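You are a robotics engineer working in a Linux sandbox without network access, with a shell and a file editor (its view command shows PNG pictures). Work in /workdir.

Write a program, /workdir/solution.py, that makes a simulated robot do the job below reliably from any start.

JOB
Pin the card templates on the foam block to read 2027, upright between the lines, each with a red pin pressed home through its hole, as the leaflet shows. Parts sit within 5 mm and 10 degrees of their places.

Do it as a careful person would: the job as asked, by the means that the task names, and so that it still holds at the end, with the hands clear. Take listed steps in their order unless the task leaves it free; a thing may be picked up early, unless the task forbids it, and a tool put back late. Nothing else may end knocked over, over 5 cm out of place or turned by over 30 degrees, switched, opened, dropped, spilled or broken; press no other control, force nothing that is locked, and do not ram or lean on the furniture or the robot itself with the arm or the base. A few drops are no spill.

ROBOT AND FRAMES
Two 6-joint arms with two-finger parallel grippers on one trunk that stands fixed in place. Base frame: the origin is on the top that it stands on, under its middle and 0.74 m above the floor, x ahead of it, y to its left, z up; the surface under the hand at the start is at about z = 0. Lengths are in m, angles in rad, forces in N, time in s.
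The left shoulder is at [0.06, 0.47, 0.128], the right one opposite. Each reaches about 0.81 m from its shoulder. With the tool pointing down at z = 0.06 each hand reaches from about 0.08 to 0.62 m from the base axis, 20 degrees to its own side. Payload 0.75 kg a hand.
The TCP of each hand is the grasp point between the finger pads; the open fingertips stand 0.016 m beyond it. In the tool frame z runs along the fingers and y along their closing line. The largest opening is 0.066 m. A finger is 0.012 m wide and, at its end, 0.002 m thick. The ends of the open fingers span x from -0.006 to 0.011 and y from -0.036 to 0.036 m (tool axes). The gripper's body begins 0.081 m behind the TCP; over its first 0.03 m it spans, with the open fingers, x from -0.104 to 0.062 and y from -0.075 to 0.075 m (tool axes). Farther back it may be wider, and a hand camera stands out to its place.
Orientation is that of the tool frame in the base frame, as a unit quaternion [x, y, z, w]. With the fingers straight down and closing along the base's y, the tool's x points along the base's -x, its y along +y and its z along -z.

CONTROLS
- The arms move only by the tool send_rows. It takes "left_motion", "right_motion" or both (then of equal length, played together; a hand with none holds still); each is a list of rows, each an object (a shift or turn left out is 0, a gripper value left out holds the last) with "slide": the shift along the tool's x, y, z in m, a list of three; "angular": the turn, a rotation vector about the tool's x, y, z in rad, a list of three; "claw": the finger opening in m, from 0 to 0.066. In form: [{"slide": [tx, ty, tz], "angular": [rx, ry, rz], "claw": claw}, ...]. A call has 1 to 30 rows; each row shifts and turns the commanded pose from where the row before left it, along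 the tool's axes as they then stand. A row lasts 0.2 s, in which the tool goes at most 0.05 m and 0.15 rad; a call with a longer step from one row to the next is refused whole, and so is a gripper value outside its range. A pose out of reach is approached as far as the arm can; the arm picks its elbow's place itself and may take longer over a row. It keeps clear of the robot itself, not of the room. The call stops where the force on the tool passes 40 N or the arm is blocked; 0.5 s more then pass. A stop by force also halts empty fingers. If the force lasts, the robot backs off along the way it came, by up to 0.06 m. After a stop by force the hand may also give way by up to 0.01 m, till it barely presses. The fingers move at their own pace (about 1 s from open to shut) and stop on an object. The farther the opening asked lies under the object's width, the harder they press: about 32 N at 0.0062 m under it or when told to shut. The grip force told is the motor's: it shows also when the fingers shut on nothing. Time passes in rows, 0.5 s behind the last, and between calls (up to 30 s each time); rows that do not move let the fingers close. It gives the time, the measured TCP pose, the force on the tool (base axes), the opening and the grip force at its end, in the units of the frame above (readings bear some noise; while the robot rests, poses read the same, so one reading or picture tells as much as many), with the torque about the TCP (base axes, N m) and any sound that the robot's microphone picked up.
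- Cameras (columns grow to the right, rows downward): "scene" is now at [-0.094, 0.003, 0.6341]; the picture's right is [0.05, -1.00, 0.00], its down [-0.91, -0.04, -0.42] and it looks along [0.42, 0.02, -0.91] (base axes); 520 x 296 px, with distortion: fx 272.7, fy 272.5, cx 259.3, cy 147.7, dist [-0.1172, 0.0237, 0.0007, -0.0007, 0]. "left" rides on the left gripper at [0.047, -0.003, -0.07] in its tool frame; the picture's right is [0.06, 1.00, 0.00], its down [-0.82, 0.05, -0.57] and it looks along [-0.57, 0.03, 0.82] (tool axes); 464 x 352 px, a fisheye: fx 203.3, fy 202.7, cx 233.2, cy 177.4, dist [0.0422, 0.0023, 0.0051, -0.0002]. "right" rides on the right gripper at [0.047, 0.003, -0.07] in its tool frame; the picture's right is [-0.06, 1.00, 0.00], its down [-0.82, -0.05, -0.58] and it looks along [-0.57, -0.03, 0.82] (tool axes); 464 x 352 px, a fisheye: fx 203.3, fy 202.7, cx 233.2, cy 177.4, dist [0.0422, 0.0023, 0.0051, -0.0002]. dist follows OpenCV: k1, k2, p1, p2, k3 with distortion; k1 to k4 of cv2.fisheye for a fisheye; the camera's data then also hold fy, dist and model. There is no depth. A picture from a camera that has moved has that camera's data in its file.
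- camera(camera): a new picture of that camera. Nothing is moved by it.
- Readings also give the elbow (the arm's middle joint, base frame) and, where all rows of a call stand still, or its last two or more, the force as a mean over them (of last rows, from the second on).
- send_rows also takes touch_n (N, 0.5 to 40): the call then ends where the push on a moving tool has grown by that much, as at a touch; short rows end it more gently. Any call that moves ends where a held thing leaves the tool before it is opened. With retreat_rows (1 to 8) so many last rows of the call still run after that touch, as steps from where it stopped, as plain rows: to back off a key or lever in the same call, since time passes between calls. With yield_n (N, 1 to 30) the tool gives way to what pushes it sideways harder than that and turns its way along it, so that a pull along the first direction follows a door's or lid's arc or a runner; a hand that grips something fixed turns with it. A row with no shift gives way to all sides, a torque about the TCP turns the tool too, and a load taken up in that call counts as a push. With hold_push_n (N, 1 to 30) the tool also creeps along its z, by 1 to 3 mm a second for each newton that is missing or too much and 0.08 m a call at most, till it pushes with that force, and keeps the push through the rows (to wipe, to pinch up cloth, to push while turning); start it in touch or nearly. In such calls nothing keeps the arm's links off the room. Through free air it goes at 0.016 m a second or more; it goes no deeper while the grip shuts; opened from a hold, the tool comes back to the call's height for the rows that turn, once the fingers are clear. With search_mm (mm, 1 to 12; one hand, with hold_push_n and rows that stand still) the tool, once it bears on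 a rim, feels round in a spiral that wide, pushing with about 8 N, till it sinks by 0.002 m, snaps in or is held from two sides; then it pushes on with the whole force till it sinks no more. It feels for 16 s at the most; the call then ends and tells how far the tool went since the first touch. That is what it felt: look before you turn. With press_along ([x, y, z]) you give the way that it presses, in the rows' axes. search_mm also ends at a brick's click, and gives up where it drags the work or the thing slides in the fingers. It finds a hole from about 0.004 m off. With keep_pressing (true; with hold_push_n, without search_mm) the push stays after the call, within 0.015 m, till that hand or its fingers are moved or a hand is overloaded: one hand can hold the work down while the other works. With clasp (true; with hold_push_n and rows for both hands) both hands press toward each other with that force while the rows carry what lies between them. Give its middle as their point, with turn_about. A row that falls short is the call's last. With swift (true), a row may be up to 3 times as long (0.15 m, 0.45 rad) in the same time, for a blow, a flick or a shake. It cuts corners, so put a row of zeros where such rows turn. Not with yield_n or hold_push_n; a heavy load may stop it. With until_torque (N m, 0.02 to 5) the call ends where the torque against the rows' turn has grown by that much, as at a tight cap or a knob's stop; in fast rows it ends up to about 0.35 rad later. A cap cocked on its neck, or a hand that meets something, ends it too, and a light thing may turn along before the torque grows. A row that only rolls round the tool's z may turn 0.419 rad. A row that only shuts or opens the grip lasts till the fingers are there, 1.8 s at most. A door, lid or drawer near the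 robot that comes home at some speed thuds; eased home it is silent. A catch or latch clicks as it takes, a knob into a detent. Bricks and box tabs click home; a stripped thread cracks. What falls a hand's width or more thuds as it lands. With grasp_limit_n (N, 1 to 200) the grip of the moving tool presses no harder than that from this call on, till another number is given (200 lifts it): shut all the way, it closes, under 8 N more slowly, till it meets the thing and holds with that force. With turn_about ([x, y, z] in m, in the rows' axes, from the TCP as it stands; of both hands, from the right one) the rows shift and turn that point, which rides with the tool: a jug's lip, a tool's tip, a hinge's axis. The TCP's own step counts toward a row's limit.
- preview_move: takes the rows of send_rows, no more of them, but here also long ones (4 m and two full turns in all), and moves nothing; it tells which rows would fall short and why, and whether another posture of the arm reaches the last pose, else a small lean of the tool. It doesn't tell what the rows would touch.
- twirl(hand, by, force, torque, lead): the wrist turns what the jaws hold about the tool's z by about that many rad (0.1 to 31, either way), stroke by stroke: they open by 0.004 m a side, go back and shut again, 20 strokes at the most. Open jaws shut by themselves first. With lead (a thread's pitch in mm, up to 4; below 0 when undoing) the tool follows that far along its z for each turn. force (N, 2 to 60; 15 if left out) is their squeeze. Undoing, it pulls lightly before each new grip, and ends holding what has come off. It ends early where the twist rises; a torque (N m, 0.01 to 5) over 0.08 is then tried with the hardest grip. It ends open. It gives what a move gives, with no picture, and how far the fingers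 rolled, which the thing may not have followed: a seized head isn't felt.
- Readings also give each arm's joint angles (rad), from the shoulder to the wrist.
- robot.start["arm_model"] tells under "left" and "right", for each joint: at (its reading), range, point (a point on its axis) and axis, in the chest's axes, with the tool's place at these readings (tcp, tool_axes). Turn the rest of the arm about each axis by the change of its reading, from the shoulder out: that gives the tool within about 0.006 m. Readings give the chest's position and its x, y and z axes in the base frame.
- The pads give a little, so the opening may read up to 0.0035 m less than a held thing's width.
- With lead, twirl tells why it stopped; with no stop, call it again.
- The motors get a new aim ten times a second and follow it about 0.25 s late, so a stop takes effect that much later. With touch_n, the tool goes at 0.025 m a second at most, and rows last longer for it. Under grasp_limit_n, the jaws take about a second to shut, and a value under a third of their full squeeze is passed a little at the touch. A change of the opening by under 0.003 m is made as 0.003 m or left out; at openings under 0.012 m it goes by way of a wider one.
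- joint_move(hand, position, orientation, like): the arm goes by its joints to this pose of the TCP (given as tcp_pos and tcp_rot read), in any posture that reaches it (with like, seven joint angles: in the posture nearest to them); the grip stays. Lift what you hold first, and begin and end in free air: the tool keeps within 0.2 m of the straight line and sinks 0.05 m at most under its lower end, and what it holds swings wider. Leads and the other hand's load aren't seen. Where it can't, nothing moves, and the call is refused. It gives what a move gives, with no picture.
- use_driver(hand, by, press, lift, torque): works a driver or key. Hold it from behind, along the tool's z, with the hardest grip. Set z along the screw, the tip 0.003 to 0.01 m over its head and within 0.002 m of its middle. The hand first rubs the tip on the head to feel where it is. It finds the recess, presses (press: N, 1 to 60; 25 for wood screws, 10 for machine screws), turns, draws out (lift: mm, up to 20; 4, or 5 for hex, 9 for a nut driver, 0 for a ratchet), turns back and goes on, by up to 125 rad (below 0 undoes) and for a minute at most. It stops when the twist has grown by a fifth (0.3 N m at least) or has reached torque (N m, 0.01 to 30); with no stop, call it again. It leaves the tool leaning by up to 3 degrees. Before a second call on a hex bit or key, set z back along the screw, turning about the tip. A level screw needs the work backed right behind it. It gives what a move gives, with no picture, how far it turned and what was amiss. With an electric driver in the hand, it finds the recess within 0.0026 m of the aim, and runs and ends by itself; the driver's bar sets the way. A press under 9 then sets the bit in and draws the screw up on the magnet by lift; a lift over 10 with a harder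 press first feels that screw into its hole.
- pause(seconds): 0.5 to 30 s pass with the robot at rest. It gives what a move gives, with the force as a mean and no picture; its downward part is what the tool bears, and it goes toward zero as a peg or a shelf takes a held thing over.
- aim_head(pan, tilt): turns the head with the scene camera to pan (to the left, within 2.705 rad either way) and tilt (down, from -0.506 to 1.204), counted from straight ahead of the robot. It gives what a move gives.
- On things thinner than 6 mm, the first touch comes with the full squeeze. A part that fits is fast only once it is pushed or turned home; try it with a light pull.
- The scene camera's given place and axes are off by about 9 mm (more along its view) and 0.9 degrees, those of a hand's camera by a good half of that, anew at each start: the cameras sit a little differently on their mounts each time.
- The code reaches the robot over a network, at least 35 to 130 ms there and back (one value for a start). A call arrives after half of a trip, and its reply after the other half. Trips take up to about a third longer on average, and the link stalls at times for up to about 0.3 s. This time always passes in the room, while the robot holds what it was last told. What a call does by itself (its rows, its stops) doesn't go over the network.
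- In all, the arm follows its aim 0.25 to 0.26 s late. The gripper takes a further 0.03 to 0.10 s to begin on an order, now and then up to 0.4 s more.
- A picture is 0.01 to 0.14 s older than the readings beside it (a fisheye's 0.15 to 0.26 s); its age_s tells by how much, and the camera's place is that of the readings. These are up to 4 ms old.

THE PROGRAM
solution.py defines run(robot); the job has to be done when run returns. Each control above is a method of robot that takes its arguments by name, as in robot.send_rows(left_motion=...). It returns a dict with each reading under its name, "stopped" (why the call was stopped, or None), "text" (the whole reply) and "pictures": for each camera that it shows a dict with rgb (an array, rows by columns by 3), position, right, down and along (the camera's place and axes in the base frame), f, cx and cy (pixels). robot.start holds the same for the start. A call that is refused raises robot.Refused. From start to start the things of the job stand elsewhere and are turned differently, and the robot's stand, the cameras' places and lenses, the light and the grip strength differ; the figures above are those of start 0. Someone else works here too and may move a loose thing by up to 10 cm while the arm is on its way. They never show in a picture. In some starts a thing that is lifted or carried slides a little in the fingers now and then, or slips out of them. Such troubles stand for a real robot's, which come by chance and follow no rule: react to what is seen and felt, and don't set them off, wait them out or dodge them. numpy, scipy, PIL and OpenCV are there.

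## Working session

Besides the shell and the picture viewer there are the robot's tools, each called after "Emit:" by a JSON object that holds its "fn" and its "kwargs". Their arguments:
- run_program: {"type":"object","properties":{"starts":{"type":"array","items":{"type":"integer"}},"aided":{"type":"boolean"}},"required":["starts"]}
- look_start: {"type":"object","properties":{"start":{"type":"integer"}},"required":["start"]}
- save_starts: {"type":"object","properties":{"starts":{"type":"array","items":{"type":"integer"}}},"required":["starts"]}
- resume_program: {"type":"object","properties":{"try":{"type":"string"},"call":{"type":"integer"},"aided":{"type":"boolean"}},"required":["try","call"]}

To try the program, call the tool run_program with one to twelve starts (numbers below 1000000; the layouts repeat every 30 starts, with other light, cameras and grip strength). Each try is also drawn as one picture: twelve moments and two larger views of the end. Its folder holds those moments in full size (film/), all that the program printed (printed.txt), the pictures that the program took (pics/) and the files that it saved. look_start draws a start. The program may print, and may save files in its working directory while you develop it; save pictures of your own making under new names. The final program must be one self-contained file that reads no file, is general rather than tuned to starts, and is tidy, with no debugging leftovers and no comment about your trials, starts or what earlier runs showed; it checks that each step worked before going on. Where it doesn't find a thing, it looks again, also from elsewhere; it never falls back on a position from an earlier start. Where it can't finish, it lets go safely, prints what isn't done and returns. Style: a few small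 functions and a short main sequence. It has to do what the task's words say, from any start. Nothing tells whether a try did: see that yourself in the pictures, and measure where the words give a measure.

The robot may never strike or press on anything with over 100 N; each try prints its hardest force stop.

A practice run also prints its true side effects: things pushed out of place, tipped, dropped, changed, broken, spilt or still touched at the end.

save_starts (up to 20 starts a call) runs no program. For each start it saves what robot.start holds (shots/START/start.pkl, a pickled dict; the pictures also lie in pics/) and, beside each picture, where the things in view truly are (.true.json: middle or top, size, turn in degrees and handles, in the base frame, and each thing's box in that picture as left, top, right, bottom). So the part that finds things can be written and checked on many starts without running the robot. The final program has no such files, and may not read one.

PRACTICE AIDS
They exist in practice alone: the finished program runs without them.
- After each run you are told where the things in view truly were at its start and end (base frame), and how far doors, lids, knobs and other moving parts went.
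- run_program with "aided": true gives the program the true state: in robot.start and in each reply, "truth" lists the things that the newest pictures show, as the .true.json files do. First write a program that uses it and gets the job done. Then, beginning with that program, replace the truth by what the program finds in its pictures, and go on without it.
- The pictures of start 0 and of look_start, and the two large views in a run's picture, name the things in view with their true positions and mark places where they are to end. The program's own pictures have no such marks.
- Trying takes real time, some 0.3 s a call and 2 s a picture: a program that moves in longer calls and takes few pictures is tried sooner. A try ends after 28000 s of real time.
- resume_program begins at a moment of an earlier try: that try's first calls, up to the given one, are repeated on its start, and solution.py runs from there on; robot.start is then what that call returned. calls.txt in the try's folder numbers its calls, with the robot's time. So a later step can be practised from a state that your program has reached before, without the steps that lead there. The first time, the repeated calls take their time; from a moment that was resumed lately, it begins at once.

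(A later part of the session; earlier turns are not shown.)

```bash
cd /workdir; ls; wc -l src/*; ls runs | tail -20; cat mk.sh
```

```text
__pycache__
dev
mk.sh
old
pics
runs
shots
solution.py
src
start0
v
   94 src/p1_geom.py
  198 src/p2_shapes.py
  169 src/p3_view.py
  224 src/p4_arm.py
   39 src/p5_find.py
  171 src/p6_bench.py
  140 src/p7_cards.py
  223 src/p8_pins.py
 1258 total
026_start15
026_start16
026_start19
026_start23
026_start24
026_start26
026_start27
026_start28
027_start15
027_start24
027_start29
027_start31
027_start32
027_start33
027_start34
027_start35
027_start36
027_start37
027_start38
027_start39
#!/bin/bash
# usage: mk.sh final | mk.sh dev [extra hook files]
cd /workdir
cat src/p[1-8]*.py > dev/lib.py
if [ "$1" = final ]; then cp dev/lib.py solution.py; else shift; cat dev/lib.py dev/hook.py "$@" > solution.py; fi
python3 -m py_compile solution.py
```

```bash
cd /workdir; cat src/p1_geom* src/p2_shapes* src/p3_view*
```

```text
"""Pin the card digits 2027 on the ruled foam block.

The left hand lays each card over its hole, the right hand presses a pin
through it. Things are measured by fitting their outlines to the pictures; the
same fits tell how far each arm truly is from its readings.

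Lengths are in mm. A pose is a 4x4 matrix; a twist is a turn (rad) and a shift.
"""
from itertools import islice, product

import cv2
import numpy as np
from scipy.linalg import block_diag
from scipy.ndimage import map_coordinates
from scipy.spatial.transform import Rotation

DEG = np.pi / 180
UP = np.array([0.0, 0.0, 1.0])


class Trouble(Exception):
    """A step that did not work."""


# ---------------------------------------------------------------- poses

def frame(position=(0, 0, 0), turn=(0, 0, 0)):
    pose = np.eye(4)
    pose[:3, :3] = cv2.Rodrigues(np.array(turn, float))[0]
    pose[:3, 3] = position
    return pose


def yawed(position, yaw):
    return frame(position, UP * yaw)


def placed(pose, points):
    return np.asarray(points, float) @ pose[:3, :3].T + pose[:3, 3]


def inverse(pose):
    return np.linalg.inv(pose)


def shifted(pose, shift):
    return frame(shift) @ pose


def raised(pose, height):
    return shifted(pose, UP * height)


def twisted(pose, twist):
    """The pose turned about its own origin and shifted, both in base axes."""
    return frame(pose[:3, 3] + twist[3:], twist[:3]) @ frame(-pose[:3, 3]) @ pose


def twist_between(start, end):
    turn = Rotation.from_matrix(end[:3, :3] @ start[:3, :3].T).as_rotvec()
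    return np.r_[turn, end[:3, 3] - start[:3, 3]]


def yaw_of(pose):
    return np.arctan2(pose[1, 0], pose[0, 0])


def tilt_of(pose):
    return np.arccos(np.clip(pose[2, 2], -1, 1))


def distance(one, other):
    """How far apart two points are, seen from above."""
    return np.hypot(*(one[:2] - other[:2]))


def unit(vectors):
    return vectors / (np.linalg.norm(vectors, axis=-1, keepdims=True) + 1e-12)


def spread(tilt, yaw, side, height):
    """The covariance of a pose that is unsure by so many degrees and mm."""
    return np.diag([tilt * DEG, tilt * DEG, yaw * DEG, side, side, height]) ** 2


def rotated(options, turns):
    return [*options[turns % len(options):], *options[:turns % len(options)]]


def lattice(half, step):
    """The points of a grid round the origin, the nearest first."""
    axes = [np.arange(-h, h + 0.01, s) for h, s in zip(half, step)]
    points = np.stack(np.meshgrid(*axes), -1).reshape(-1, len(axes))
    return points[np.argsort(np.linalg.norm(points, axis=1), kind="stable")]


# ---------------------------------------------------------------- the kit

BOARD_Z, REST_Z, RAIL_Z, FOAM_Z = 11.0, 18.0, 28.0, 53.0
BOXES = [(62, 0, 135, 300, BOARD_Z), (0, 0, 52, 147, RAIL_Z), (0, 0, 42, 132, FOAM_Z),
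         (22, -228, 13, 54, RAIL_Z), (320, 0, 100, 240, 100),
         *[(x, y, 23, 10, REST_Z) for x in (10, 114) for y in (182, 258)]]
HOLES = np.array([[-6, 94.5, 0], [22, 31.5, 0], [-6, -31.5, 0], [0, -99.5, 0]])
SLOTS = np.array([[0, 94.5, 0], [0, 31.5, 0], [0, -31.5, 0], [0, -94.5, 0]])


def line_points(start, end, count):
    """Points along a straight edge, each with the edge's direction."""
    start, end = np.array(start, float), np.array(end, float)
    points = start + np.linspace(0.08, 0.92, count)[:, None] * (end - start)
    return np.c_[points, np.tile(unit(end - start), (count, 1))]


def ring_points(centre, radius, count):
    angle = np.arange(count) * 2 * np.pi / count
    out = np.c_[np.cos(angle), np.sin(angle), 0 * angle]
    return np.c_[centre + radius * out, np.cross(UP, out)]


def outward(edges, eye):
    """Points and normals of edges that run anticlockwise round a thing, as seen from the eye."""
    return edges[:, :3], unit(np.cross(edges[:, :3] - eye, edges[:, 3:]))


class Shape:
    """A thing with an outline; colour() gives an image in which it is brighter than its ground."""
    GRAIN, RADIUS, HIDDEN_BY = 1.0, 40, ["fingers"]

    def dark_lines(self, eye, reach):
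        return np.zeros((0, 3)), np.zeros((0, 3))

    @staticmethod
    def merit(contrast, inside):
        """How much an edge looks like one of this thing."""
        return contrast


class Foam(Shape):
    """The block with the rings round some holes, from the middle of its top: x up the digits, y to the left."""
    HALF, TOP, RADIUS, GRAIN = np.array([42.0, 132.0]), 0.0, 160, 3.0
    HIDDEN_BY, name = ["fingers", "load"], "block"

    def __init__(self, holes=()):
        x, y = self.HALF
        corners = [(x, -y, 0), (x, y, 0), (-x, y, 0), (-x, -y, 0), (x, -y, 0)]
        rim = [line_points(a, b, count) for a, b, count in zip(corners, corners[1:], (60, 30, 60, 30))]
        self.edges = np.vstack(rim + [ring_points(hole, 4.6, 24) * [1, 1, 1, -1, -1, -1] for hole in holes])
        self.lines = np.vstack([line_points((x, -145, 0), (x, 145, 0), 70) for x in (-30, 30)])

    def beyond(self, points):
        return (np.abs(points) - self.HALF).max(1)

    @staticmethod
    def colour(rgb):
        return rgb.min(axis=2)

    @staticmethod
    def merit(contrast, inside):
        return np.minimum(contrast, 40) * inside ** 4

    def outline(self, eye):
        return outward(self.edges, eye)

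    def dark_lines(self, eye, reach):
        return outward(self.lines, eye) if reach < 5 else super().dark_lines(eye, reach)


class Card(Shape):
    """A digit, from the middle of its underside: a round-ended stroke along a path.

    A grip is a point, the heading along which the fingers stand, and the width between them.
    """
    TOP, STROKE, SQUEEZE, GRIP_HEIGHT = 2.0, 7.0, 10, -2.3

    def __init__(self, name, path, hole, grips):
        self.name, self.path, self.hole, self.grips = name, np.array(path, float), np.array(hole), grips
        grid = np.stack(np.meshgrid(np.arange(-32, 32), np.arange(-26, 26)), -1).reshape(-1, 2) + 0.01
        away = self.from_path(grid)
        near = np.abs(np.linalg.norm(away, axis=1) - self.STROKE) < 0.4
        normals = unit(away[near])
        points = grid[near] - away[near] + self.STROKE * normals
        free = self.beyond(points + 2 * normals) > 1.7
        self.points, self.normals = (np.c_[a[free], np.zeros(free.sum())] for a in (points, normals))

    def from_path(self, points):
        """The vector to each point from the nearest point of the stroke's middle line."""
        start, step = self.path[:-1], np.diff(self.path, axis=0)
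        away = points[:, None] - start
        away -= np.clip((away * step).sum(2) / (step * step).sum(1), 0, 1)[..., None] * step
        return away[np.arange(len(points)), np.linalg.norm(away, axis=2).argmin(1)]

    def beyond(self, points):
        return np.linalg.norm(self.from_path(points), axis=1) - self.STROKE

    @staticmethod
    def colour(rgb):
        return rgb[..., 0] - rgb[..., 2]

    def outline(self, eye):
        wall_shows = ((eye - self.points) * self.normals).sum(1) > 0
        points = self.points + np.where(wall_shows, 0.65, 1.0)[:, None] * self.TOP * UP
        return outward(np.c_[points, np.cross(UP, self.normals)], eye)


class Pin(Shape):
    """A push pin's head up to some height, from the pin's point, z toward the head."""
    PROFILE = np.array([[15.0, 6.2], [18.0, 6.2], [19.0, 4.9], [29.3, 4.9], [29.4, 6.5], [31.6, 6.5]])
    MIDDLE, SQUEEZE, HIDDEN_BY, name, points = 23.3, 200, [], "pin", np.zeros((1, 3))

    def __init__(self, height=np.inf):
        self.height = height

    def covers(self, eye, points):
        """Whether the sight lines through these points meet the head."""
        rays = points[:, None] + unit(points - eye)[:, None] * np.arange(-24, 24.1, 0.3)[:, None]
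        radius = np.interp(rays[..., 2], *self.PROFILE.T, left=-1, right=-1)
        return (np.hypot(rays[..., 0], rays[..., 1]) < radius).any(1)

    @staticmethod
    def flanks(eye, radius, low, high):
        swing = np.arccos(min(radius / (np.hypot(*eye[:2]) + 1e-9), 1))
        feet = [placed(yawed(0, np.arctan2(eye[1], eye[0]) + turn), [radius, 0, 0]) for turn in (swing, -swing)]
        return np.vstack([line_points(foot + UP * a, foot + UP * b, int(high - low))
                          for foot, (a, b) in zip(feet, [(low, high), (high, low)])])

    @staticmethod
    def colour(rgb):
        return rgb[..., 0] - 1.5 * rgb[..., 1]

    def outline(self, eye):
        edges = [ring_points(UP * height, radius, 40) for height, radius in self.PROFILE[[0, 1, 4, 5]]]
        edges += [self.flanks(eye, radius, low, high)
                  for (low, radius), (high, _) in self.PROFILE.reshape(3, 2, 2)]
        points, normals = outward(np.vstack(edges), eye)
        ahead, behind = (self.covers(eye, points + step * normals) for step in (0.35, -0.35))
        normals[ahead] *= -1
        keep = (ahead != behind) & ~self.covers(eye, points + 1.2 * normals) & (points[:, 2] <= self.height)
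        return points[keep], normals[keep]


class Needle(Pin):
    """The part of a pin's needle that shows past the head."""

    @staticmethod
    def colour(rgb):
        return -rgb[..., 0]

    def outline(self, eye):
        edges = np.vstack([self.flanks(eye, 0.95, low, low + 10.5) for low in (3, 3.5)])
        return outward(edges[~self.covers(eye, edges[:, :3] + UP)], eye)


class LyingPin(Pin):
    """A pin on its side, from the ground under the middle of its head, x toward its point."""
    AXIS = frame((Pin.MIDDLE, 0, 6.35), (0, -90 * DEG, 0))
    GRIP_HEIGHT, grips, points = 1.0, [((0, 0), 0, 12)], np.array([[8.0, 0, 0], [-8, 0, 0]])

    def outline(self, eye):
        points, normals = super().outline(placed(inverse(self.AXIS), eye))
        return placed(self.AXIS, points), normals @ self.AXIS[:3, :3].T


class Fingers(Shape):
    """The fingers in the tool frame, as the hand's camera sees them."""
    BORDER = np.array([[32, 90, -75], [25, 35, -44], [18, 20, -27], [12.2, 7.7, 0.4], [8.84, 0.53, 16.8],
                       [-0.87, 0, 15.6], [-7.6, 1.74, -4.25], [-22, 3, -48], [-30, 4, -100], [-30, 90, -120]])
    HIDDEN_BY, name = [], "pair of fingertips"

    def __init__(self, opening):
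        self.borders = [(self.BORDER + [0, opening / 2, 0]) * [1, side, 1] for side in (1, -1)]
        self.edges = np.vstack([line_points(a, b, count) for c in (self.borders[0][3:7], self.borders[1][6:2:-1])
                                for a, b, count in zip(c, c[1:], (14, 8, 14))])

    @staticmethod
    def colour(rgb):
        return -np.minimum(rgb.max(axis=2), 150)

    def outline(self, eye):
        return outward(self.edges, eye)


ROUND = np.linspace(0, 2 * np.pi, 41)
TWO = Card("2", [(13, 15), (19.4, 10.7), (21.8, 7.1), (22.6, -0.4), (20.8, -9.4), (17.5, -13.6),
                 (12.5, -15), (7.1, -13.4), (-22, 16), (-22, -16)], (-6, 0, 0),
           [((12.7, 0), 0, 44), ((0, 0), 90, 58.6), ((-1, -5.2), -45, 14), ((22.4, 1.5), 90, 14), ((-22, -14), 90, 14)])
NOUGHT = Card("0", np.c_[22 * np.cos(ROUND), 15.4 * np.sin(ROUND)], (22, 0, 0),
              [((0, 0), 0, 44.8), ((0, 0), 90, 58), ((12.6, 12.6), -26, 14), ((12.6, -12.6), 26, 14),
               ((-22, 0), 90, 14), ((-12.6, 12.6), 26, 14), ((-12.6, -12.6), -26, 14)])
SEVEN = Card("7", [(22, 16), (22, -16), (-22, 6)], (0, -5, 0),
             [((22, 11), 90, 14), ((-4, -3), -26.6, 14), ((22, 0), 0, 46), ((-15, 2.5), -26.6, 14)])
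DIGITS = [TWO, NOUGHT, TWO, SEVEN]
FOAM, PIN, FLANGE, NEEDLE, LYING_PIN = Foam(), Pin(), Pin(18), Needle(), LyingPin()


# ---------------------------------------------------------------- pictures

FINE, COARSE = (4, 2.5, 1.5, 1.5), (9, 6, 4, 2.5, 2, 1.5)
KNOWN = spread(0.001, 0.001, 0.01, 0.01)


def sample(image, pixels):
    return map_coordinates(image, [pixels[..., 1], pixels[..., 0]], order=1, cval=np.nan)


def picture_pose(picture):
    axes = np.array([picture["right"], picture["down"], picture["along"]], float).T
    return frame(1000 * np.array(picture["position"]), Rotation.from_matrix(axes).as_rotvec())


def shifts(half, step):
    """Level twists on a grid, from which to start a fit."""
    return np.pad(lattice(half, (step, step)), ((0, 0), (3, 1)))


def find_edges(shape, image, pixels, across, is_line, reach):
    """How far outward of each pixel the edge or dark line lies, whether one should show, and whether it does.

    The thin lines need not show: a bright light washes them out.
    """
    steps = np.arange(-reach - 2.5, reach + 2.6, 0.5)
    cut = sample(image, pixels[:, None] + steps[:, None] * unit(across)[:, None])
    edge = (cut[:, 1:-7] + cut[:, 2:-6] + cut[:, 3:-5] - cut[:, 5:-3] - cut[:, 6:-2] - cut[:, 7:-1]) / 3
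    sides = cut[:, :-8], cut[:, 8:]
    line = (sides[0] + sides[1]) / 2 - cut[:, 4:-4]
    steps, response = steps[4:-4], np.where(is_line[:, None], line, edge)
    rows, merit = np.arange(len(pixels)), shape.merit(response, sides[0])
    peak = (response >= np.roll(response, 1, 1)) & (response >= np.roll(response, -1, 1))
    best = np.nan_to_num(merit * (0.01 + peak) * (1 - 0.3 * (steps / reach) ** 2))[:, 1:-1].argmax(1) + 1
    a, b, c = (response[rows, best + i] for i in (-1, 0, 1))
    offset = steps[best] + 0.5 * np.clip((c - a) / np.maximum(2 * (2 * b - a - c), 1e-6), -1, 1)
    seen, merit = np.isfinite(offset), merit[rows, best]
    strong = np.percentile(merit[seen & ~is_line], 85) if (seen & ~is_line).any() else 0
    even = np.abs(sides[0] - sides[1])[rows, best] < 0.8 * b
    found = seen & np.where(is_line, even & (b > 8), (merit > 0.3 * strong) & (b > 12))
    return np.nan_to_num(offset), np.where(is_line, found, seen), found


class Head:
    """The scene camera: its given pose, and what is known of the error in that."""

    def __init__(self, picture):
        self.given = picture_pose(picture)
        self.error, self.cov = np.zeros(6), spread(1, 1, 9, 15)

    def camera(self, error):
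        return twisted(self.given, error), np.eye(6)


class View:
    """A picture, with the head or arm that carries its camera."""

    def __init__(self, picture, owner):
        self.lens, self.owner, self.rgb, self.masks = picture, owner, picture["rgb"].astype("float32"), {}

    @property
    def camera(self):
        return self.owner.camera(self.owner.error)[0]

    def hide_fingers(self, borders, camera):
        """Leave out what lies within these borders or outside the lens's circle."""
        mask = np.ones(self.rgb.shape[:2], "uint8")
        cv2.circle(mask, (int(self.lens["cx"]), int(self.lens["cy"])), mask.shape[1] // 2 - 5, 0, -1)
        for border in borders:
            points = np.linspace(border, np.roll(border, -1, 0), 8, axis=1).reshape(-1, 3)
            cv2.fillPoly(mask, [self.pixels(points, camera).round().astype("int32")], 1)
        self.masks["fingers"] = cv2.dilate(mask, np.ones((3, 3)))

    def hide_load(self, points, camera):
        self.masks["load"] = np.zeros(self.rgb.shape[:2], "uint8")
        for pixel in self.pixels(points, camera).round().astype(int).tolist():
            cv2.circle(self.masks["load"], pixel, 7, 1, -1)

    def image(self, shape):
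        return np.where(sum(self.masks.get(name, 0) for name in shape.HIDDEN_BY), np.nan, shape.colour(self.rgb))

    def pixels(self, points, camera=None):
        x, y, z = np.moveaxis(placed(inverse(self.camera if camera is None else camera), points), -1, 0)
        k, radius = self.lens["dist"], np.hypot(x, y) + 1e-9
        if self.lens["model"] == "fisheye":
            angle = np.arctan2(radius, z)
            scale = angle * np.polyval([*k[::-1], 1], np.minimum(angle ** 2, 2)) / radius
            u, v = x * scale, y * scale
        else:
            x, y = x / z, y / z
            r2 = np.minimum(x * x + y * y, 2)
            scale = np.polyval([k[4], k[1], k[0], 1], r2)
            u = x * scale + 2 * k[2] * x * y + k[3] * (r2 + 2 * x * x)
            v = y * scale + 2 * k[3] * x * y + k[2] * (r2 + 2 * y * y)
        return np.stack([self.lens["f"] * u + self.lens["cx"], self.lens["fy"] * v + self.lens["cy"]], -1)

    def from_above(self, image, centre, half, step=1.0):
        """The image redrawn on the level plane through centre, with each cell's place."""
        x, y = np.meshgrid(*(np.arange(-h, h + 0.1, step) for h in half), indexing="ij")
        places = centre + np.stack([x, y, 0 * x], -1)
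        return np.nan_to_num(sample(image, self.pixels(places))), places

    def behind(self, point, height):
        """The place at this height that shows where the point does."""
        ray = point - self.camera[:3, 3]
        return point + ray * (height - point[2]) / ray[2]

    def trace(self, shape, pose, camera, reach):
        """The shape as it would show: points, normals, which are lines, pixels, pixels per mm outward."""
        eye = placed(inverse(pose), camera[:3, 3])
        edges, lines = shape.outline(eye), shape.dark_lines(eye, reach)
        points, normals = (np.vstack(part) for part in zip(edges, lines))
        points, normals = placed(pose, points), normals @ pose[:3, :3].T
        pixels = self.pixels(points, camera)
        across = 10 * (self.pixels(points + 0.1 * normals, camera) - pixels)
        return points, normals, np.arange(len(points)) >= len(edges[0]), pixels, across

    def settle(self, shape, guess, prior, change, reaches, held):
        """Draw an outline onto the edges near it; change holds the twist, the camera's error and the blur."""
        image = self.image(shape)
        for reach in reaches:
            pose = twisted(guess, change[:6])
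            camera, basis = self.owner.camera(self.owner.error + change[6:-1])
            points, normals, is_line, pixels, across = self.trace(shape, pose, camera, reach)
            offset, seen, found = find_edges(shape, image, pixels, across, is_line, reach)
            by_pose, by_camera = (np.c_[np.cross(points - origin[:3, 3], normals), normals]
                                  * np.linalg.norm(across, axis=1)[:, None] for origin in (pose, camera))
            slope = np.c_[by_pose, -by_camera @ basis * (not held), ~is_line]
            wanted = offset + slope[:, :-1] @ change[:-1]
            for scale in np.linspace(0.6, 0.2, 5) * reach:
                weight = found / (1 + ((wanted - slope @ change) / scale) ** 2) / (0.35 * reach) ** 2
                information = prior + slope.T @ (slope * weight[:, None])
                change = np.linalg.solve(information, slope.T @ (weight * wanted))
        matched, surprise = (found & (np.abs(wanted - slope @ change) < 0.7)).sum(), change @ prior @ change
        match = matched / max(seen.sum(), len(seen) / 5, 12) * (surprise < 60)
        return matched - surprise / 2, match, change, information

    def fit(self, shape, guess, doubt, reaches=FINE, starts=np.zeros((1, 6)), least=0.5, held=False):
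        """Fit a shape's outline and return its pose, or None if too little of it is there.

        The camera's error is refined in the same go, unless the thing moves with the camera.
        """
        owner = self.owner
        prior = np.linalg.inv(block_diag(doubt, owner.cov, [[0.2 ** 2]]))
        tries = [self.settle(shape, guess, prior, np.pad(start, (0, len(prior) - 6)), reaches, held)
                 for start in starts]
        _, self.match, change, information = max(tries, key=lambda result: result[0])
        if self.match < least:
            return None
        cov = np.linalg.inv(information)
        self.doubt, owner.cov, owner.error = cov[:6, :6], cov[6:-1, 6:-1], owner.error + change[6:-1]
        return twisted(guess, change[:6])

    def expect(self, shape, *where, **options):
        """Fit a shape that has to be there."""
        pose = self.fit(shape, *where, **options)
        if pose is None:
            raise Trouble(f"the {shape.name} is not seen where it should be")
        return pose

    def slide(self, shape, guess, moves):
        """The guess, moved to where the shape's outline has the most contrast."""
        image = self.image(shape)
        points, _, _, _, across = self.trace(shape, guess, self.camera, np.inf)
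        pixels, step = self.pixels(points + moves[:, None]), 2.5 * unit(across)
        contrast = np.nan_to_num(sample(image, pixels - step) - sample(image, pixels + step))
        return shifted(guess, moves[np.clip(contrast, -50, 50).mean(1).argmax()])
```

```bash
cd /workdir; cat src/p4_arm* src/p5_find* src/p6_bench*
```

```text
# ---------------------------------------------------------------- the arms

JOINTS = [0, 1, 3, 4, 5, 6]
DEAD_BAND = np.array([4.5, 10, 4.5, 0, 0, 0]) / 1000
STIFFNESS = np.array([100, 230, 190, 90, 90, 15]) * 1000.0
WAIST_LIMIT = 76.5 * DEG
JOINT_ERROR = np.array([1.2, 1.5, 1.5, 2.5, 2.5, 2.5]) * DEG
FINGERTIP = np.array([8.8, 0, 16.5])
TRAVEL_Z = 100.0


def tool_at(tip, heading, lean):
    """The tool with its fingertips at tip, its camera toward heading and leaning that way (degrees)."""
    turn = frame(turn=(0, lean * DEG, 0)) @ frame(turn=(np.pi, 0, 0))
    return yawed(tip, heading * DEG) @ turn @ frame(-FINGERTIP)


def tip_of(tool):
    return placed(tool, FINGERTIP)


def rows_between(start, end):
    """The fewest rows that lead from one pose to the other."""
    step = twist_between(np.eye(4), inverse(start) @ end)
    count = int(max(np.linalg.norm(step[:3]) / 0.145, np.linalg.norm(step[3:]) / 48)) + 1
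    turn, shift = step[:3] / count, step[3:] / count / 1000
    return [{"slide": placed(frame(turn=-i * turn), shift).tolist(), "angular": turn.tolist()}
            for i in range(count)]


class Arm:
    """One arm: its kinematics, its friction, the error in its readings, and what it holds."""

    def __init__(self, robot, side):
        self.robot, self.side, self.reply = robot, side, robot.start
        self.sign = 1 if side == "left" else -1
        model, chest = robot.start["arm_model"][side], np.array(robot.start["chest position"])
        self.zero, self.limits = np.array(model["at"])[JOINTS], np.array(model["range"])[JOINTS]
        self.pivots = 1000 * (np.array(model["point"])[JOINTS] + chest)
        self.axes = unit(np.array(model["axis"])[JOINTS])
        self.tool = frame(1000 * (model["tcp"] + chest),
                          Rotation.from_matrix(np.transpose(model["tool_axes"])).as_rotvec())
        self.joints = self.solve(self.read_pose(), self.zero)
        self.aim, self.heading = self.joints, np.zeros(6)
        self.mount = inverse(self.read_pose()) @ picture_pose(robot.start["pictures"][side])
        self.load, self.held, self.width = None, None, 0
        self.calibrated = self.snapped = False
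        self.forget()

    def forget(self):
        self.error, self.cov = np.zeros(9), np.diag(np.r_[JOINT_ERROR, 12, 12, 4] ** 2)
        self.looked_from = self.joints

    def read(self, name):
        return np.array(self.reply[f"{self.side}_{name}"])

    def read_pose(self):
        return frame(1000 * self.read("tcp_pos"), Rotation.from_quat(self.read("tcp_rot")).as_rotvec())

    @property
    def opening(self):
        return 1000 * float(self.read("opening"))

    def forward(self, joints, end=np.eye(4)):
        """The pose of something fixed to the tool, and its twist for each joint's turn."""
        chain, axes, pivots = np.eye(4), [], []
        for axis, pivot, angle in zip(self.axes, self.pivots, joints - self.zero):
            axes.append(chain[:3, :3] @ axis)
            pivots.append(placed(chain, pivot))
            chain = chain @ frame(pivot, axis * angle) @ frame(-pivot)
        pose = chain @ self.tool @ end
        return pose, np.c_[axes, np.cross(axes, pose[:3, 3] - pivots)].T

    def solve(self, goal, joints):
        scale = np.r_[200, 200, 200, 1, 1, 1]
        for _ in range(40):
            pose, slope = self.forward(joints)
            miss, slope = twist_between(pose, goal) * scale, slope * scale[:, None]
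            if np.abs(miss).max() < 0.005:
                return joints
            step = np.linalg.solve(slope.T @ slope + np.eye(6), slope.T @ miss)
            joints = joints + step / max(1, 2 * np.abs(step).max())
        raise Trouble(f"the {self.side} hand cannot reach there")

    def joints_for(self, goal):
        """The readings at which the tool truly has this pose, with the elbow up."""
        wrist = placed(goal, [0, 0, -200]) - self.pivots[1]
        waist = np.arctan2(-self.sign * wrist[1], wrist[0])
        roll = waist + self.sign * np.arctan2(-goal[0, 1], goal[1, 1])
        seed = np.array([waist, 0.3, 1.1, 0, 1.7, (roll + np.pi) % (2 * np.pi) - np.pi])
        return self.solve(shifted(goal, -self.error[6:]), seed) - self.error[:6]

    def room(self, goal):
        """How many mm the wrist is then from the limits of its reach; below 0 if beyond them."""
        try:
            joints = self.joints_for(goal)
        except Trouble:
            return -100
        wrist = placed(self.forward(joints)[0], [0, 0, -200]) - self.pivots[1]
        stops = np.minimum(joints - self.limits[:, 0], self.limits[:, 1] - joints).min()
        return min(600 - np.linalg.norm(wrist), (WAIST_LIMIT - joints[0]) * np.hypot(*wrist[:2]), 200 * stops)

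    def camera(self, error):
        pose, slope = self.forward(self.joints + error[:6], self.mount)
        return shifted(pose, error[6:]), np.c_[slope, np.eye(6)[:, 3:]]

    def pose_at(self, joints):
        return shifted(self.forward(joints + self.error[:6])[0], self.error[6:])

    @property
    def pose(self):
        return self.pose_at(self.joints)

    def look(self):
        moved = np.abs(self.joints - self.looked_from)
        drift = 0.002 + 0.02 * np.minimum(moved + 0.3 * moved.max(), 0.8)
        self.cov, self.looked_from = self.cov + np.diag(np.r_[drift, 0, 0, 0] ** 2), self.joints
        view = View(self.robot.camera(camera=self.side)["pictures"][self.side], self)
        view.hide_fingers(Fingers(self.opening).borders, self.mount)
        if isinstance(self.load, Card):
            view.hide_load(placed(self.held, self.load.points), self.mount)
        return view

    def calibrate(self, views):
        """Learn where the camera truly sits on the hand, from the fingertips against the brightest ground."""
        view, shape = views[-1], Fingers(self.opening)
        view.rgb = np.max([other.rgb for other in views], 0)
        guess = view.slide(shape, self.pose, lattice((12, 12, 24), (1.2, 1.2, 2)) @ view.camera[:3, :3].T)
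        seen = view.expect(shape, guess, spread(0.3, 0.3, 5, 5), (3, 2, 1.5, 1.5), held=True)
        self.mount, self.calibrated = inverse(seen) @ self.pose @ self.mount, True

    def send(self, aims, claw=None, **options):
        """Play the rows that lead through these joint aims."""
        poses = [self.forward(aim)[0] for aim in [self.aim, *aims]]
        rows = [row for start, end in zip(poses, poses[1:]) for row in rows_between(start, end)]
        if claw is not None:
            rows[0]["claw"] = claw / 1000
        for first in range(0, len(rows), 30):
            self.reply = self.robot.send_rows(**{f"{self.side}_motion": rows[first:first + 30]}, **options)
            self.snapped |= "snap" in self.reply["text"]
            if self.reply["stopped"]:
                break
        self.joints, self.aim = self.solve(self.read_pose(), self.read("joint angles")[JOINTS]), aims[-1]
        if self.reply["stopped"] or "short by" in self.reply["text"]:
            self.aim, self.heading = self.joints, np.zeros(6)
            reason = self.reply["stopped"] or f"the {self.side} hand fell short of its aim"
            if self.load and "left the tool" in reason:
                self.release()
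            raise Trouble(reason)

    def drive(self, way, speed, claw=None, still=2, bend=lambda joints: joints):
        """Turn the joints by this much, first taking up the friction of those that turn back."""
        span = twist_between(self.forward(self.joints)[0], self.forward(self.joints + way)[0])
        count = int(max(np.linalg.norm(span[3:]), 320 * np.linalg.norm(way)) / speed) + 1
        heading = np.where(np.abs(way) > 0.002, np.sign(way), self.heading)
        lead, self.heading = self.aim - self.joints + (heading - self.heading) * DEAD_BAND, heading
        aims = [bend(self.joints + way * (i + 1) / count) + lead for i in range(count)]
        self.send(aims + aims[-1:] * still, claw)

    def move(self, goal, speed=10):
        self.drive(self.joints_for(goal) - self.joints, speed)

    def slide(self, shift, speed, still=2):
        goal = shifted(self.forward(self.joints)[0], shift)
        self.drive(self.solve(goal, self.joints) - self.joints, speed, still=still)

    def aloft(self, joints):
        """These joints, with the shoulder raised so far that the fingertips pass over everything."""
        lack = max(TRAVEL_Z - tip_of(self.pose_at(joints))[2], 0)
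        return joints + np.eye(6)[1] * lack / self.forward(joints, frame(FINGERTIP))[1][5, 1]

    def travel(self, goal, claw=None):
        """Rise, and go above the goal without dipping on the way."""
        lack = TRAVEL_Z - tip_of(self.pose)[2]
        if lack > 8:
            self.slide(UP * min(lack, 40), 20, still=0)
        if lack > 48:
            self.drive(self.aloft(self.joints) - self.joints, 30, still=0)
        end = self.joints_for(raised(goal, np.clip(TRAVEL_Z - tip_of(goal)[2], 0, 40)))
        self.drive(self.aloft(end) - self.joints, 35, claw, bend=self.aloft)

    def slope(self):
        """A way up along which no big joint has to turn back on coming down, nor the fingers move sideways."""
        outward = unit((placed(self.pose, [0, 0, -200]) - self.pivots[1]) * [1, 1, 0])
        ways = [UP + 0.15 * (outward + side * np.cross(UP, outward)) for side in (1, -1)]
        return min(ways, key=lambda way: abs(way @ self.pose[:3, 1]))

    def descend(self, point, target, heights):
        """Bring a point of the tool down toward the target by stages, correcting at each."""
        for height in heights:
            self.slide(target + height * self.slope() - placed(self.pose, point), 3, still=1)
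            if (placed(self.pose, point) - target)[2] > height + 4.5 and self.read("ft_force")[2] > 12:
                raise Trouble(f"something is in the {self.side} hand's way")

    def press(self, force, line, sag):
        """Push straight down with this force, on the upright line through a pose of the readings."""
        depth = self.forward(self.joints)[0][2, 3] - line[2, 3]
        joints = self.solve(shifted(line, UP * depth), self.joints)
        aim = joints + sag - force * self.forward(joints)[1][5] / STIFFNESS
        self.send([self.aim + (aim - self.aim) * part for part in (0.25, 0.5, 0.75, 1, 1)])

    def grip(self, shape, pose, width):
        self.load, self.held, self.width, self.snapped = shape, inverse(self.pose) @ pose, width, False
        self.send([self.aim] * 2, 0, grasp_limit_n=shape.SQUEEZE)
        self.check_grip()

    def check_grip(self):
        if abs(self.opening - self.width) > 4:
            self.release()
            raise Trouble(f"the {self.side} hand has no proper hold")

    def release(self):
        """Open the fingers a little and rise clear."""
        self.load = None
        self.send([self.aim] * 2, min(max(self.width + 6, 22), 66), grasp_limit_n=200)
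        self.slide(UP * 28, 6)

    def lowest(self):
        """The height of the lowest point of the load and the fingertips."""
        tips = FINGERTIP + [[0, self.width / 2, 0], [0, -self.width / 2, 0]]
        return placed(self.pose, np.vstack([placed(self.held, self.load.points), tips]))[:, 2].min()



# ---------------------------------------------------------------- finding things

def likely_poses(view, shape, centre, half, yaws, least=0.55):
    """Where a flat shape may lie, level with centre and near it: (likeness, pose), best first."""
    step, radius = shape.GRAIN, shape.RADIUS // shape.GRAIN * shape.GRAIN
    image, places = view.from_above(view.image(shape), centre + UP * shape.TOP, np.add(half, radius), step)
    cells = int(radius / step)
    grid = np.stack(np.mgrid[-cells:cells + 1, -cells:cells + 1], -1) * step
    beyond = shape.beyond(grid.reshape(-1, 2)).reshape(grid.shape[:2]).astype("float32") / step
    scores = []
    for yaw in yaws:
        turn = cv2.getRotationMatrix2D((cells, cells), yaw / DEG, 1)
        turned = cv2.warpAffine(beyond, turn, beyond.shape, borderValue=99)
        scores.append(cv2.matchTemplate(image, np.clip(0.5 - turned / 2, 0, 1), cv2.TM_CCOEFF_NORMED,
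                                        mask=(turned < 6).astype("float32")))
    scores = np.nan_to_num(scores, posinf=0)
    best = scores.max(0)
    peaks = np.argwhere((best == cv2.dilate(best, np.ones((25, 25)))) & (best > least))
    found = [(best[i, j], yawed(places[i + cells, j + cells] - UP * shape.TOP, yaws[scores[:, i, j].argmax()]))
             for i, j in peaks]
    return sorted(found, key=lambda item: -item[0])


def red_spots(view, centre, half):
    """The places, level with centre, of red patches of about a pin's size."""
    image, places = view.from_above(view.rgb[..., 0] - 1.7 * view.rgb[..., 1], centre, half)
    count, labels, stats, _ = cv2.connectedComponentsWithStats((image > 20).astype("uint8"))
    return [places[labels == i].mean(0) for i in range(1, count) if 40 < stats[i, cv2.CC_STAT_AREA] < 900]


def find_foam(views):
    for view in views:
        for _, guess in likely_poses(view, FOAM, np.array([200, 0, FOAM_Z]), (150, 220), np.arange(-45, 46, 5) * DEG):
            pose = view.fit(FOAM, guess, spread(0.01, 3, 10, 0.01), FINE, shifts((5, 5), 5), least=0.6)
            if pose is not None:
                return pose
    raise Trouble("the block is not in sight")


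# ---------------------------------------------------------------- the bench

PINNED_Z = 72.0
SPARE_PLACES = [yawed((100, y, BOARD_Z - FOAM_Z), yaw * DEG)
                for yaw in (0, 45, -45, 90, -90, 120, -120, 180) for y in (0, 60, -60, 110)]
HOUSINGS = np.vstack([lattice((15, 24, 0), (10, 8, 1)) + (50, 0, -53),
                      lattice((80, 75, 0), (16, 15, 1)) + (-22, 0, -81)])


def hand_points(opening):
    """Points on the outside of the fingers, the camera and the gripper's body."""
    fingers = [np.linspace(border[1:7], border[2:8], 4).reshape(-1, 3) for border in Fingers(opening).borders]
    return np.vstack([*fingers, HOUSINGS])


def at_least(tool, height):
    return raised(tool, max(height - tip_of(tool)[2], 0))


class Bench:
    """The robot at its work: where the block is, what is in the way, and how far the job is."""

    def __init__(self, robot):
        self.robot, self.foam = robot, None
        self.pinned = self.setbacks = self.misses = 0
        self.left, self.right = self.arms = Arm(robot, "left"), Arm(robot, "right")

    @property
    def card(self):
        return DIGITS[self.pinned]

    @property
    def slot(self):
        return self.foam @ frame(SLOTS[self.pinned])

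    @property
    def hole(self):
        return placed(self.foam, HOLES[self.pinned])

    @property
    def spare_places(self):
        """Poses on the free part of the board, between the block and the leaflet."""
        return [self.foam @ place for place in SPARE_PLACES]

    def ground(self, points, pins=False):
        """The height of the kit under each point."""
        boxes = np.array(BOXES + [(x, y, 8, 8, PINNED_Z) for x, y, _ in HOLES[:self.pinned * pins]])
        away = placed(inverse(self.foam), points)[..., None, :2] - boxes[:, :2]
        return ((np.abs(away) < boxes[:, 2:4]).all(-1) * boxes[:, 4]).max(-1)

    def resting(self, view, point, height):
        """The place on the ground above which a point of that height shows like this one."""
        for level in (FOAM_Z, RAIL_Z, REST_Z, BOARD_Z, 0):
            place = view.behind(point, level + height) - UP * height
            if self.ground(place) >= level:
                return place

    def clearance(self, tool, opening):
        """By how much the hand clears the kit; only the fingertips may bear on it."""
        points = hand_points(opening)
        needed = np.clip((FINGERTIP[2] - points[:, 2]) / 3 - 5, -5, 4)
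        points = placed(tool, points)
        return (points[:, 2] - self.ground(points, pins=True) - needed).min()

    def suited(self, ways):
        """The ways, (arm, tool pose, ...), that are clear and in easy reach; failing that, those that barely are."""
        for room, slack in ((15, 0), (3, 4)):
            found = False
            for way in ways:
                arm, tools, opening = way[:3]
                if all(self.clearance(tool, opening) > -slack
                       and arm.room(tool) > room and arm.room(raised(tool, 40)) > room for tool in tools):
                    found = True
                    yield way
            if found:
                return

    def choose(self, ways, purpose):
        for way in self.suited(ways):
            return way
        raise Trouble(f"no hand can get to {purpose}")

    def free_arms(self, point):
        """The empty hands, that on the point's side first."""
        return [arm for arm in self.arms[::1 if point[1] > -60 else -1] if arm.load is None]

    def send_in(self, arm, goal, claw=None):
        """Travel with one hand while the other keeps out of the way."""
        self.park(self.right if arm is self.left else self.left)
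        arm.travel(goal, claw)

    def needle_is_in(self, arm):
        point = placed(arm.pose, arm.held[:3, 3])
        return arm.load is PIN and point[2] < self.ground(point) - 2 and point[2] > RAIL_Z

    def park(self, arm):
        """Take the hand aside; it keeps only a pin that is ready to go in."""
        if arm.load and self.needle_is_in(arm):
            arm.release()
        if arm.load not in (None, PIN):
            self.set_down(arm, self.spare_places)
        goal = tool_at((250, 340 * arm.sign, 170), 0, 0)
        if np.linalg.norm(tip_of(arm.pose) - tip_of(goal)) > 35:
            arm.travel(goal, None if arm.load else 66)

    def set_down(self, arm, places):
        """Lay the load on the board, at the first of these poses that the hand gets to."""
        ways = [(arm, [place @ inverse(arm.held)], arm.width) for place in places]
        _, (tool,), _ = self.choose(ways, "a free place")
        arm.travel(tool)
        arm.move(raised(tool, 30))
        arm.descend(FINGERTIP, tip_of(arm.pose) + UP * (BOARD_Z - 1 - arm.lowest()), (8, 0))
        arm.release()

    def scenes(self):
        """Pictures by the head camera with the hands aside, straight ahead first."""
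        for pan, tilt in ((0, 1.05), (0.4, 1.15), (-0.4, 1.15)):
            for arm in self.arms:
                self.park(arm)
            self.robot.aim_head(pan=pan, tilt=tilt)
            picture = self.robot.camera(camera="scene")["pictures"]["scene"]
            yield View(picture, Head(picture))

    def views(self):
        """Pictures of the board for as long as more are asked for: by the head, then by the hands."""
        for view in self.scenes():
            view.fit(FOAM, self.foam, KNOWN, FINE, shifts((8, 8), 8))
            yield view
        for x, y in product((-10, 100), (200, 0, -200)):
            view = self.look_at(placed(self.foam, (x, y, 40)))
            if view is not None:
                yield view

    def sight(self, arm):
        """A picture by the hand, with the arm's error corrected by the block in it."""
        view = arm.look()
        view.expect(FOAM, self.foam, KNOWN, COARSE[:4], shifts((10, 10), 10))
        lengthwise = np.outer(np.arange(-10, 11, 2), np.r_[0, 0, 0, self.foam[:3, 1]])
        view.fit(Foam(HOLES[self.pinned + 1:]), self.foam, KNOWN, COARSE[3:], lengthwise)
        return view

    def look_at(self, point):
        """A close picture of a place, if a hand can get above it."""
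        ways = [(arm, [at_least(tool_at(point + UP * 33, heading * arm.sign, lean), height)], 66)
                for height, arm, lean, heading in product((60, 85), self.free_arms(point), (20, 32), (20, 0, 50, 80))]
        for arm, (tool,), _ in self.suited(ways):
            self.send_in(arm, raised(tool, 12), 66)
            arm.move(raised(tool, 12), 15)
            return self.sight(arm) if self.ground(point) == FOAM_Z else arm.look()

    def calibrate(self, arm, posts):
        """Show the hand's camera its fingertips against the white block, from each of these poses."""
        views = [View(self.robot.start["pictures"][arm.side], arm)]
        for post in posts:
            self.send_in(arm, post)
            views.append(arm.look())
        arm.calibrate(views)

    def orient(self):
        """Find the block, and let each arm learn from it how far its readings are off."""
        self.foam = find_foam(self.scenes())
        for arm in (self.right, self.left):
            arm.forget()
            post = self.foam @ tool_at((50 - 15 * (self.setbacks % 3), 110 * arm.sign, 70), 20 * arm.sign, 10)
            if arm.calibrated:
                self.send_in(arm, post)
            else:
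                self.calibrate(arm, [self.foam @ tool_at((55, 80 * arm.sign, 50), 35 * arm.sign, 15), post])
            arm.look().expect(FOAM, self.foam, KNOWN, (14, *COARSE), shifts((30, 30), 15))
```

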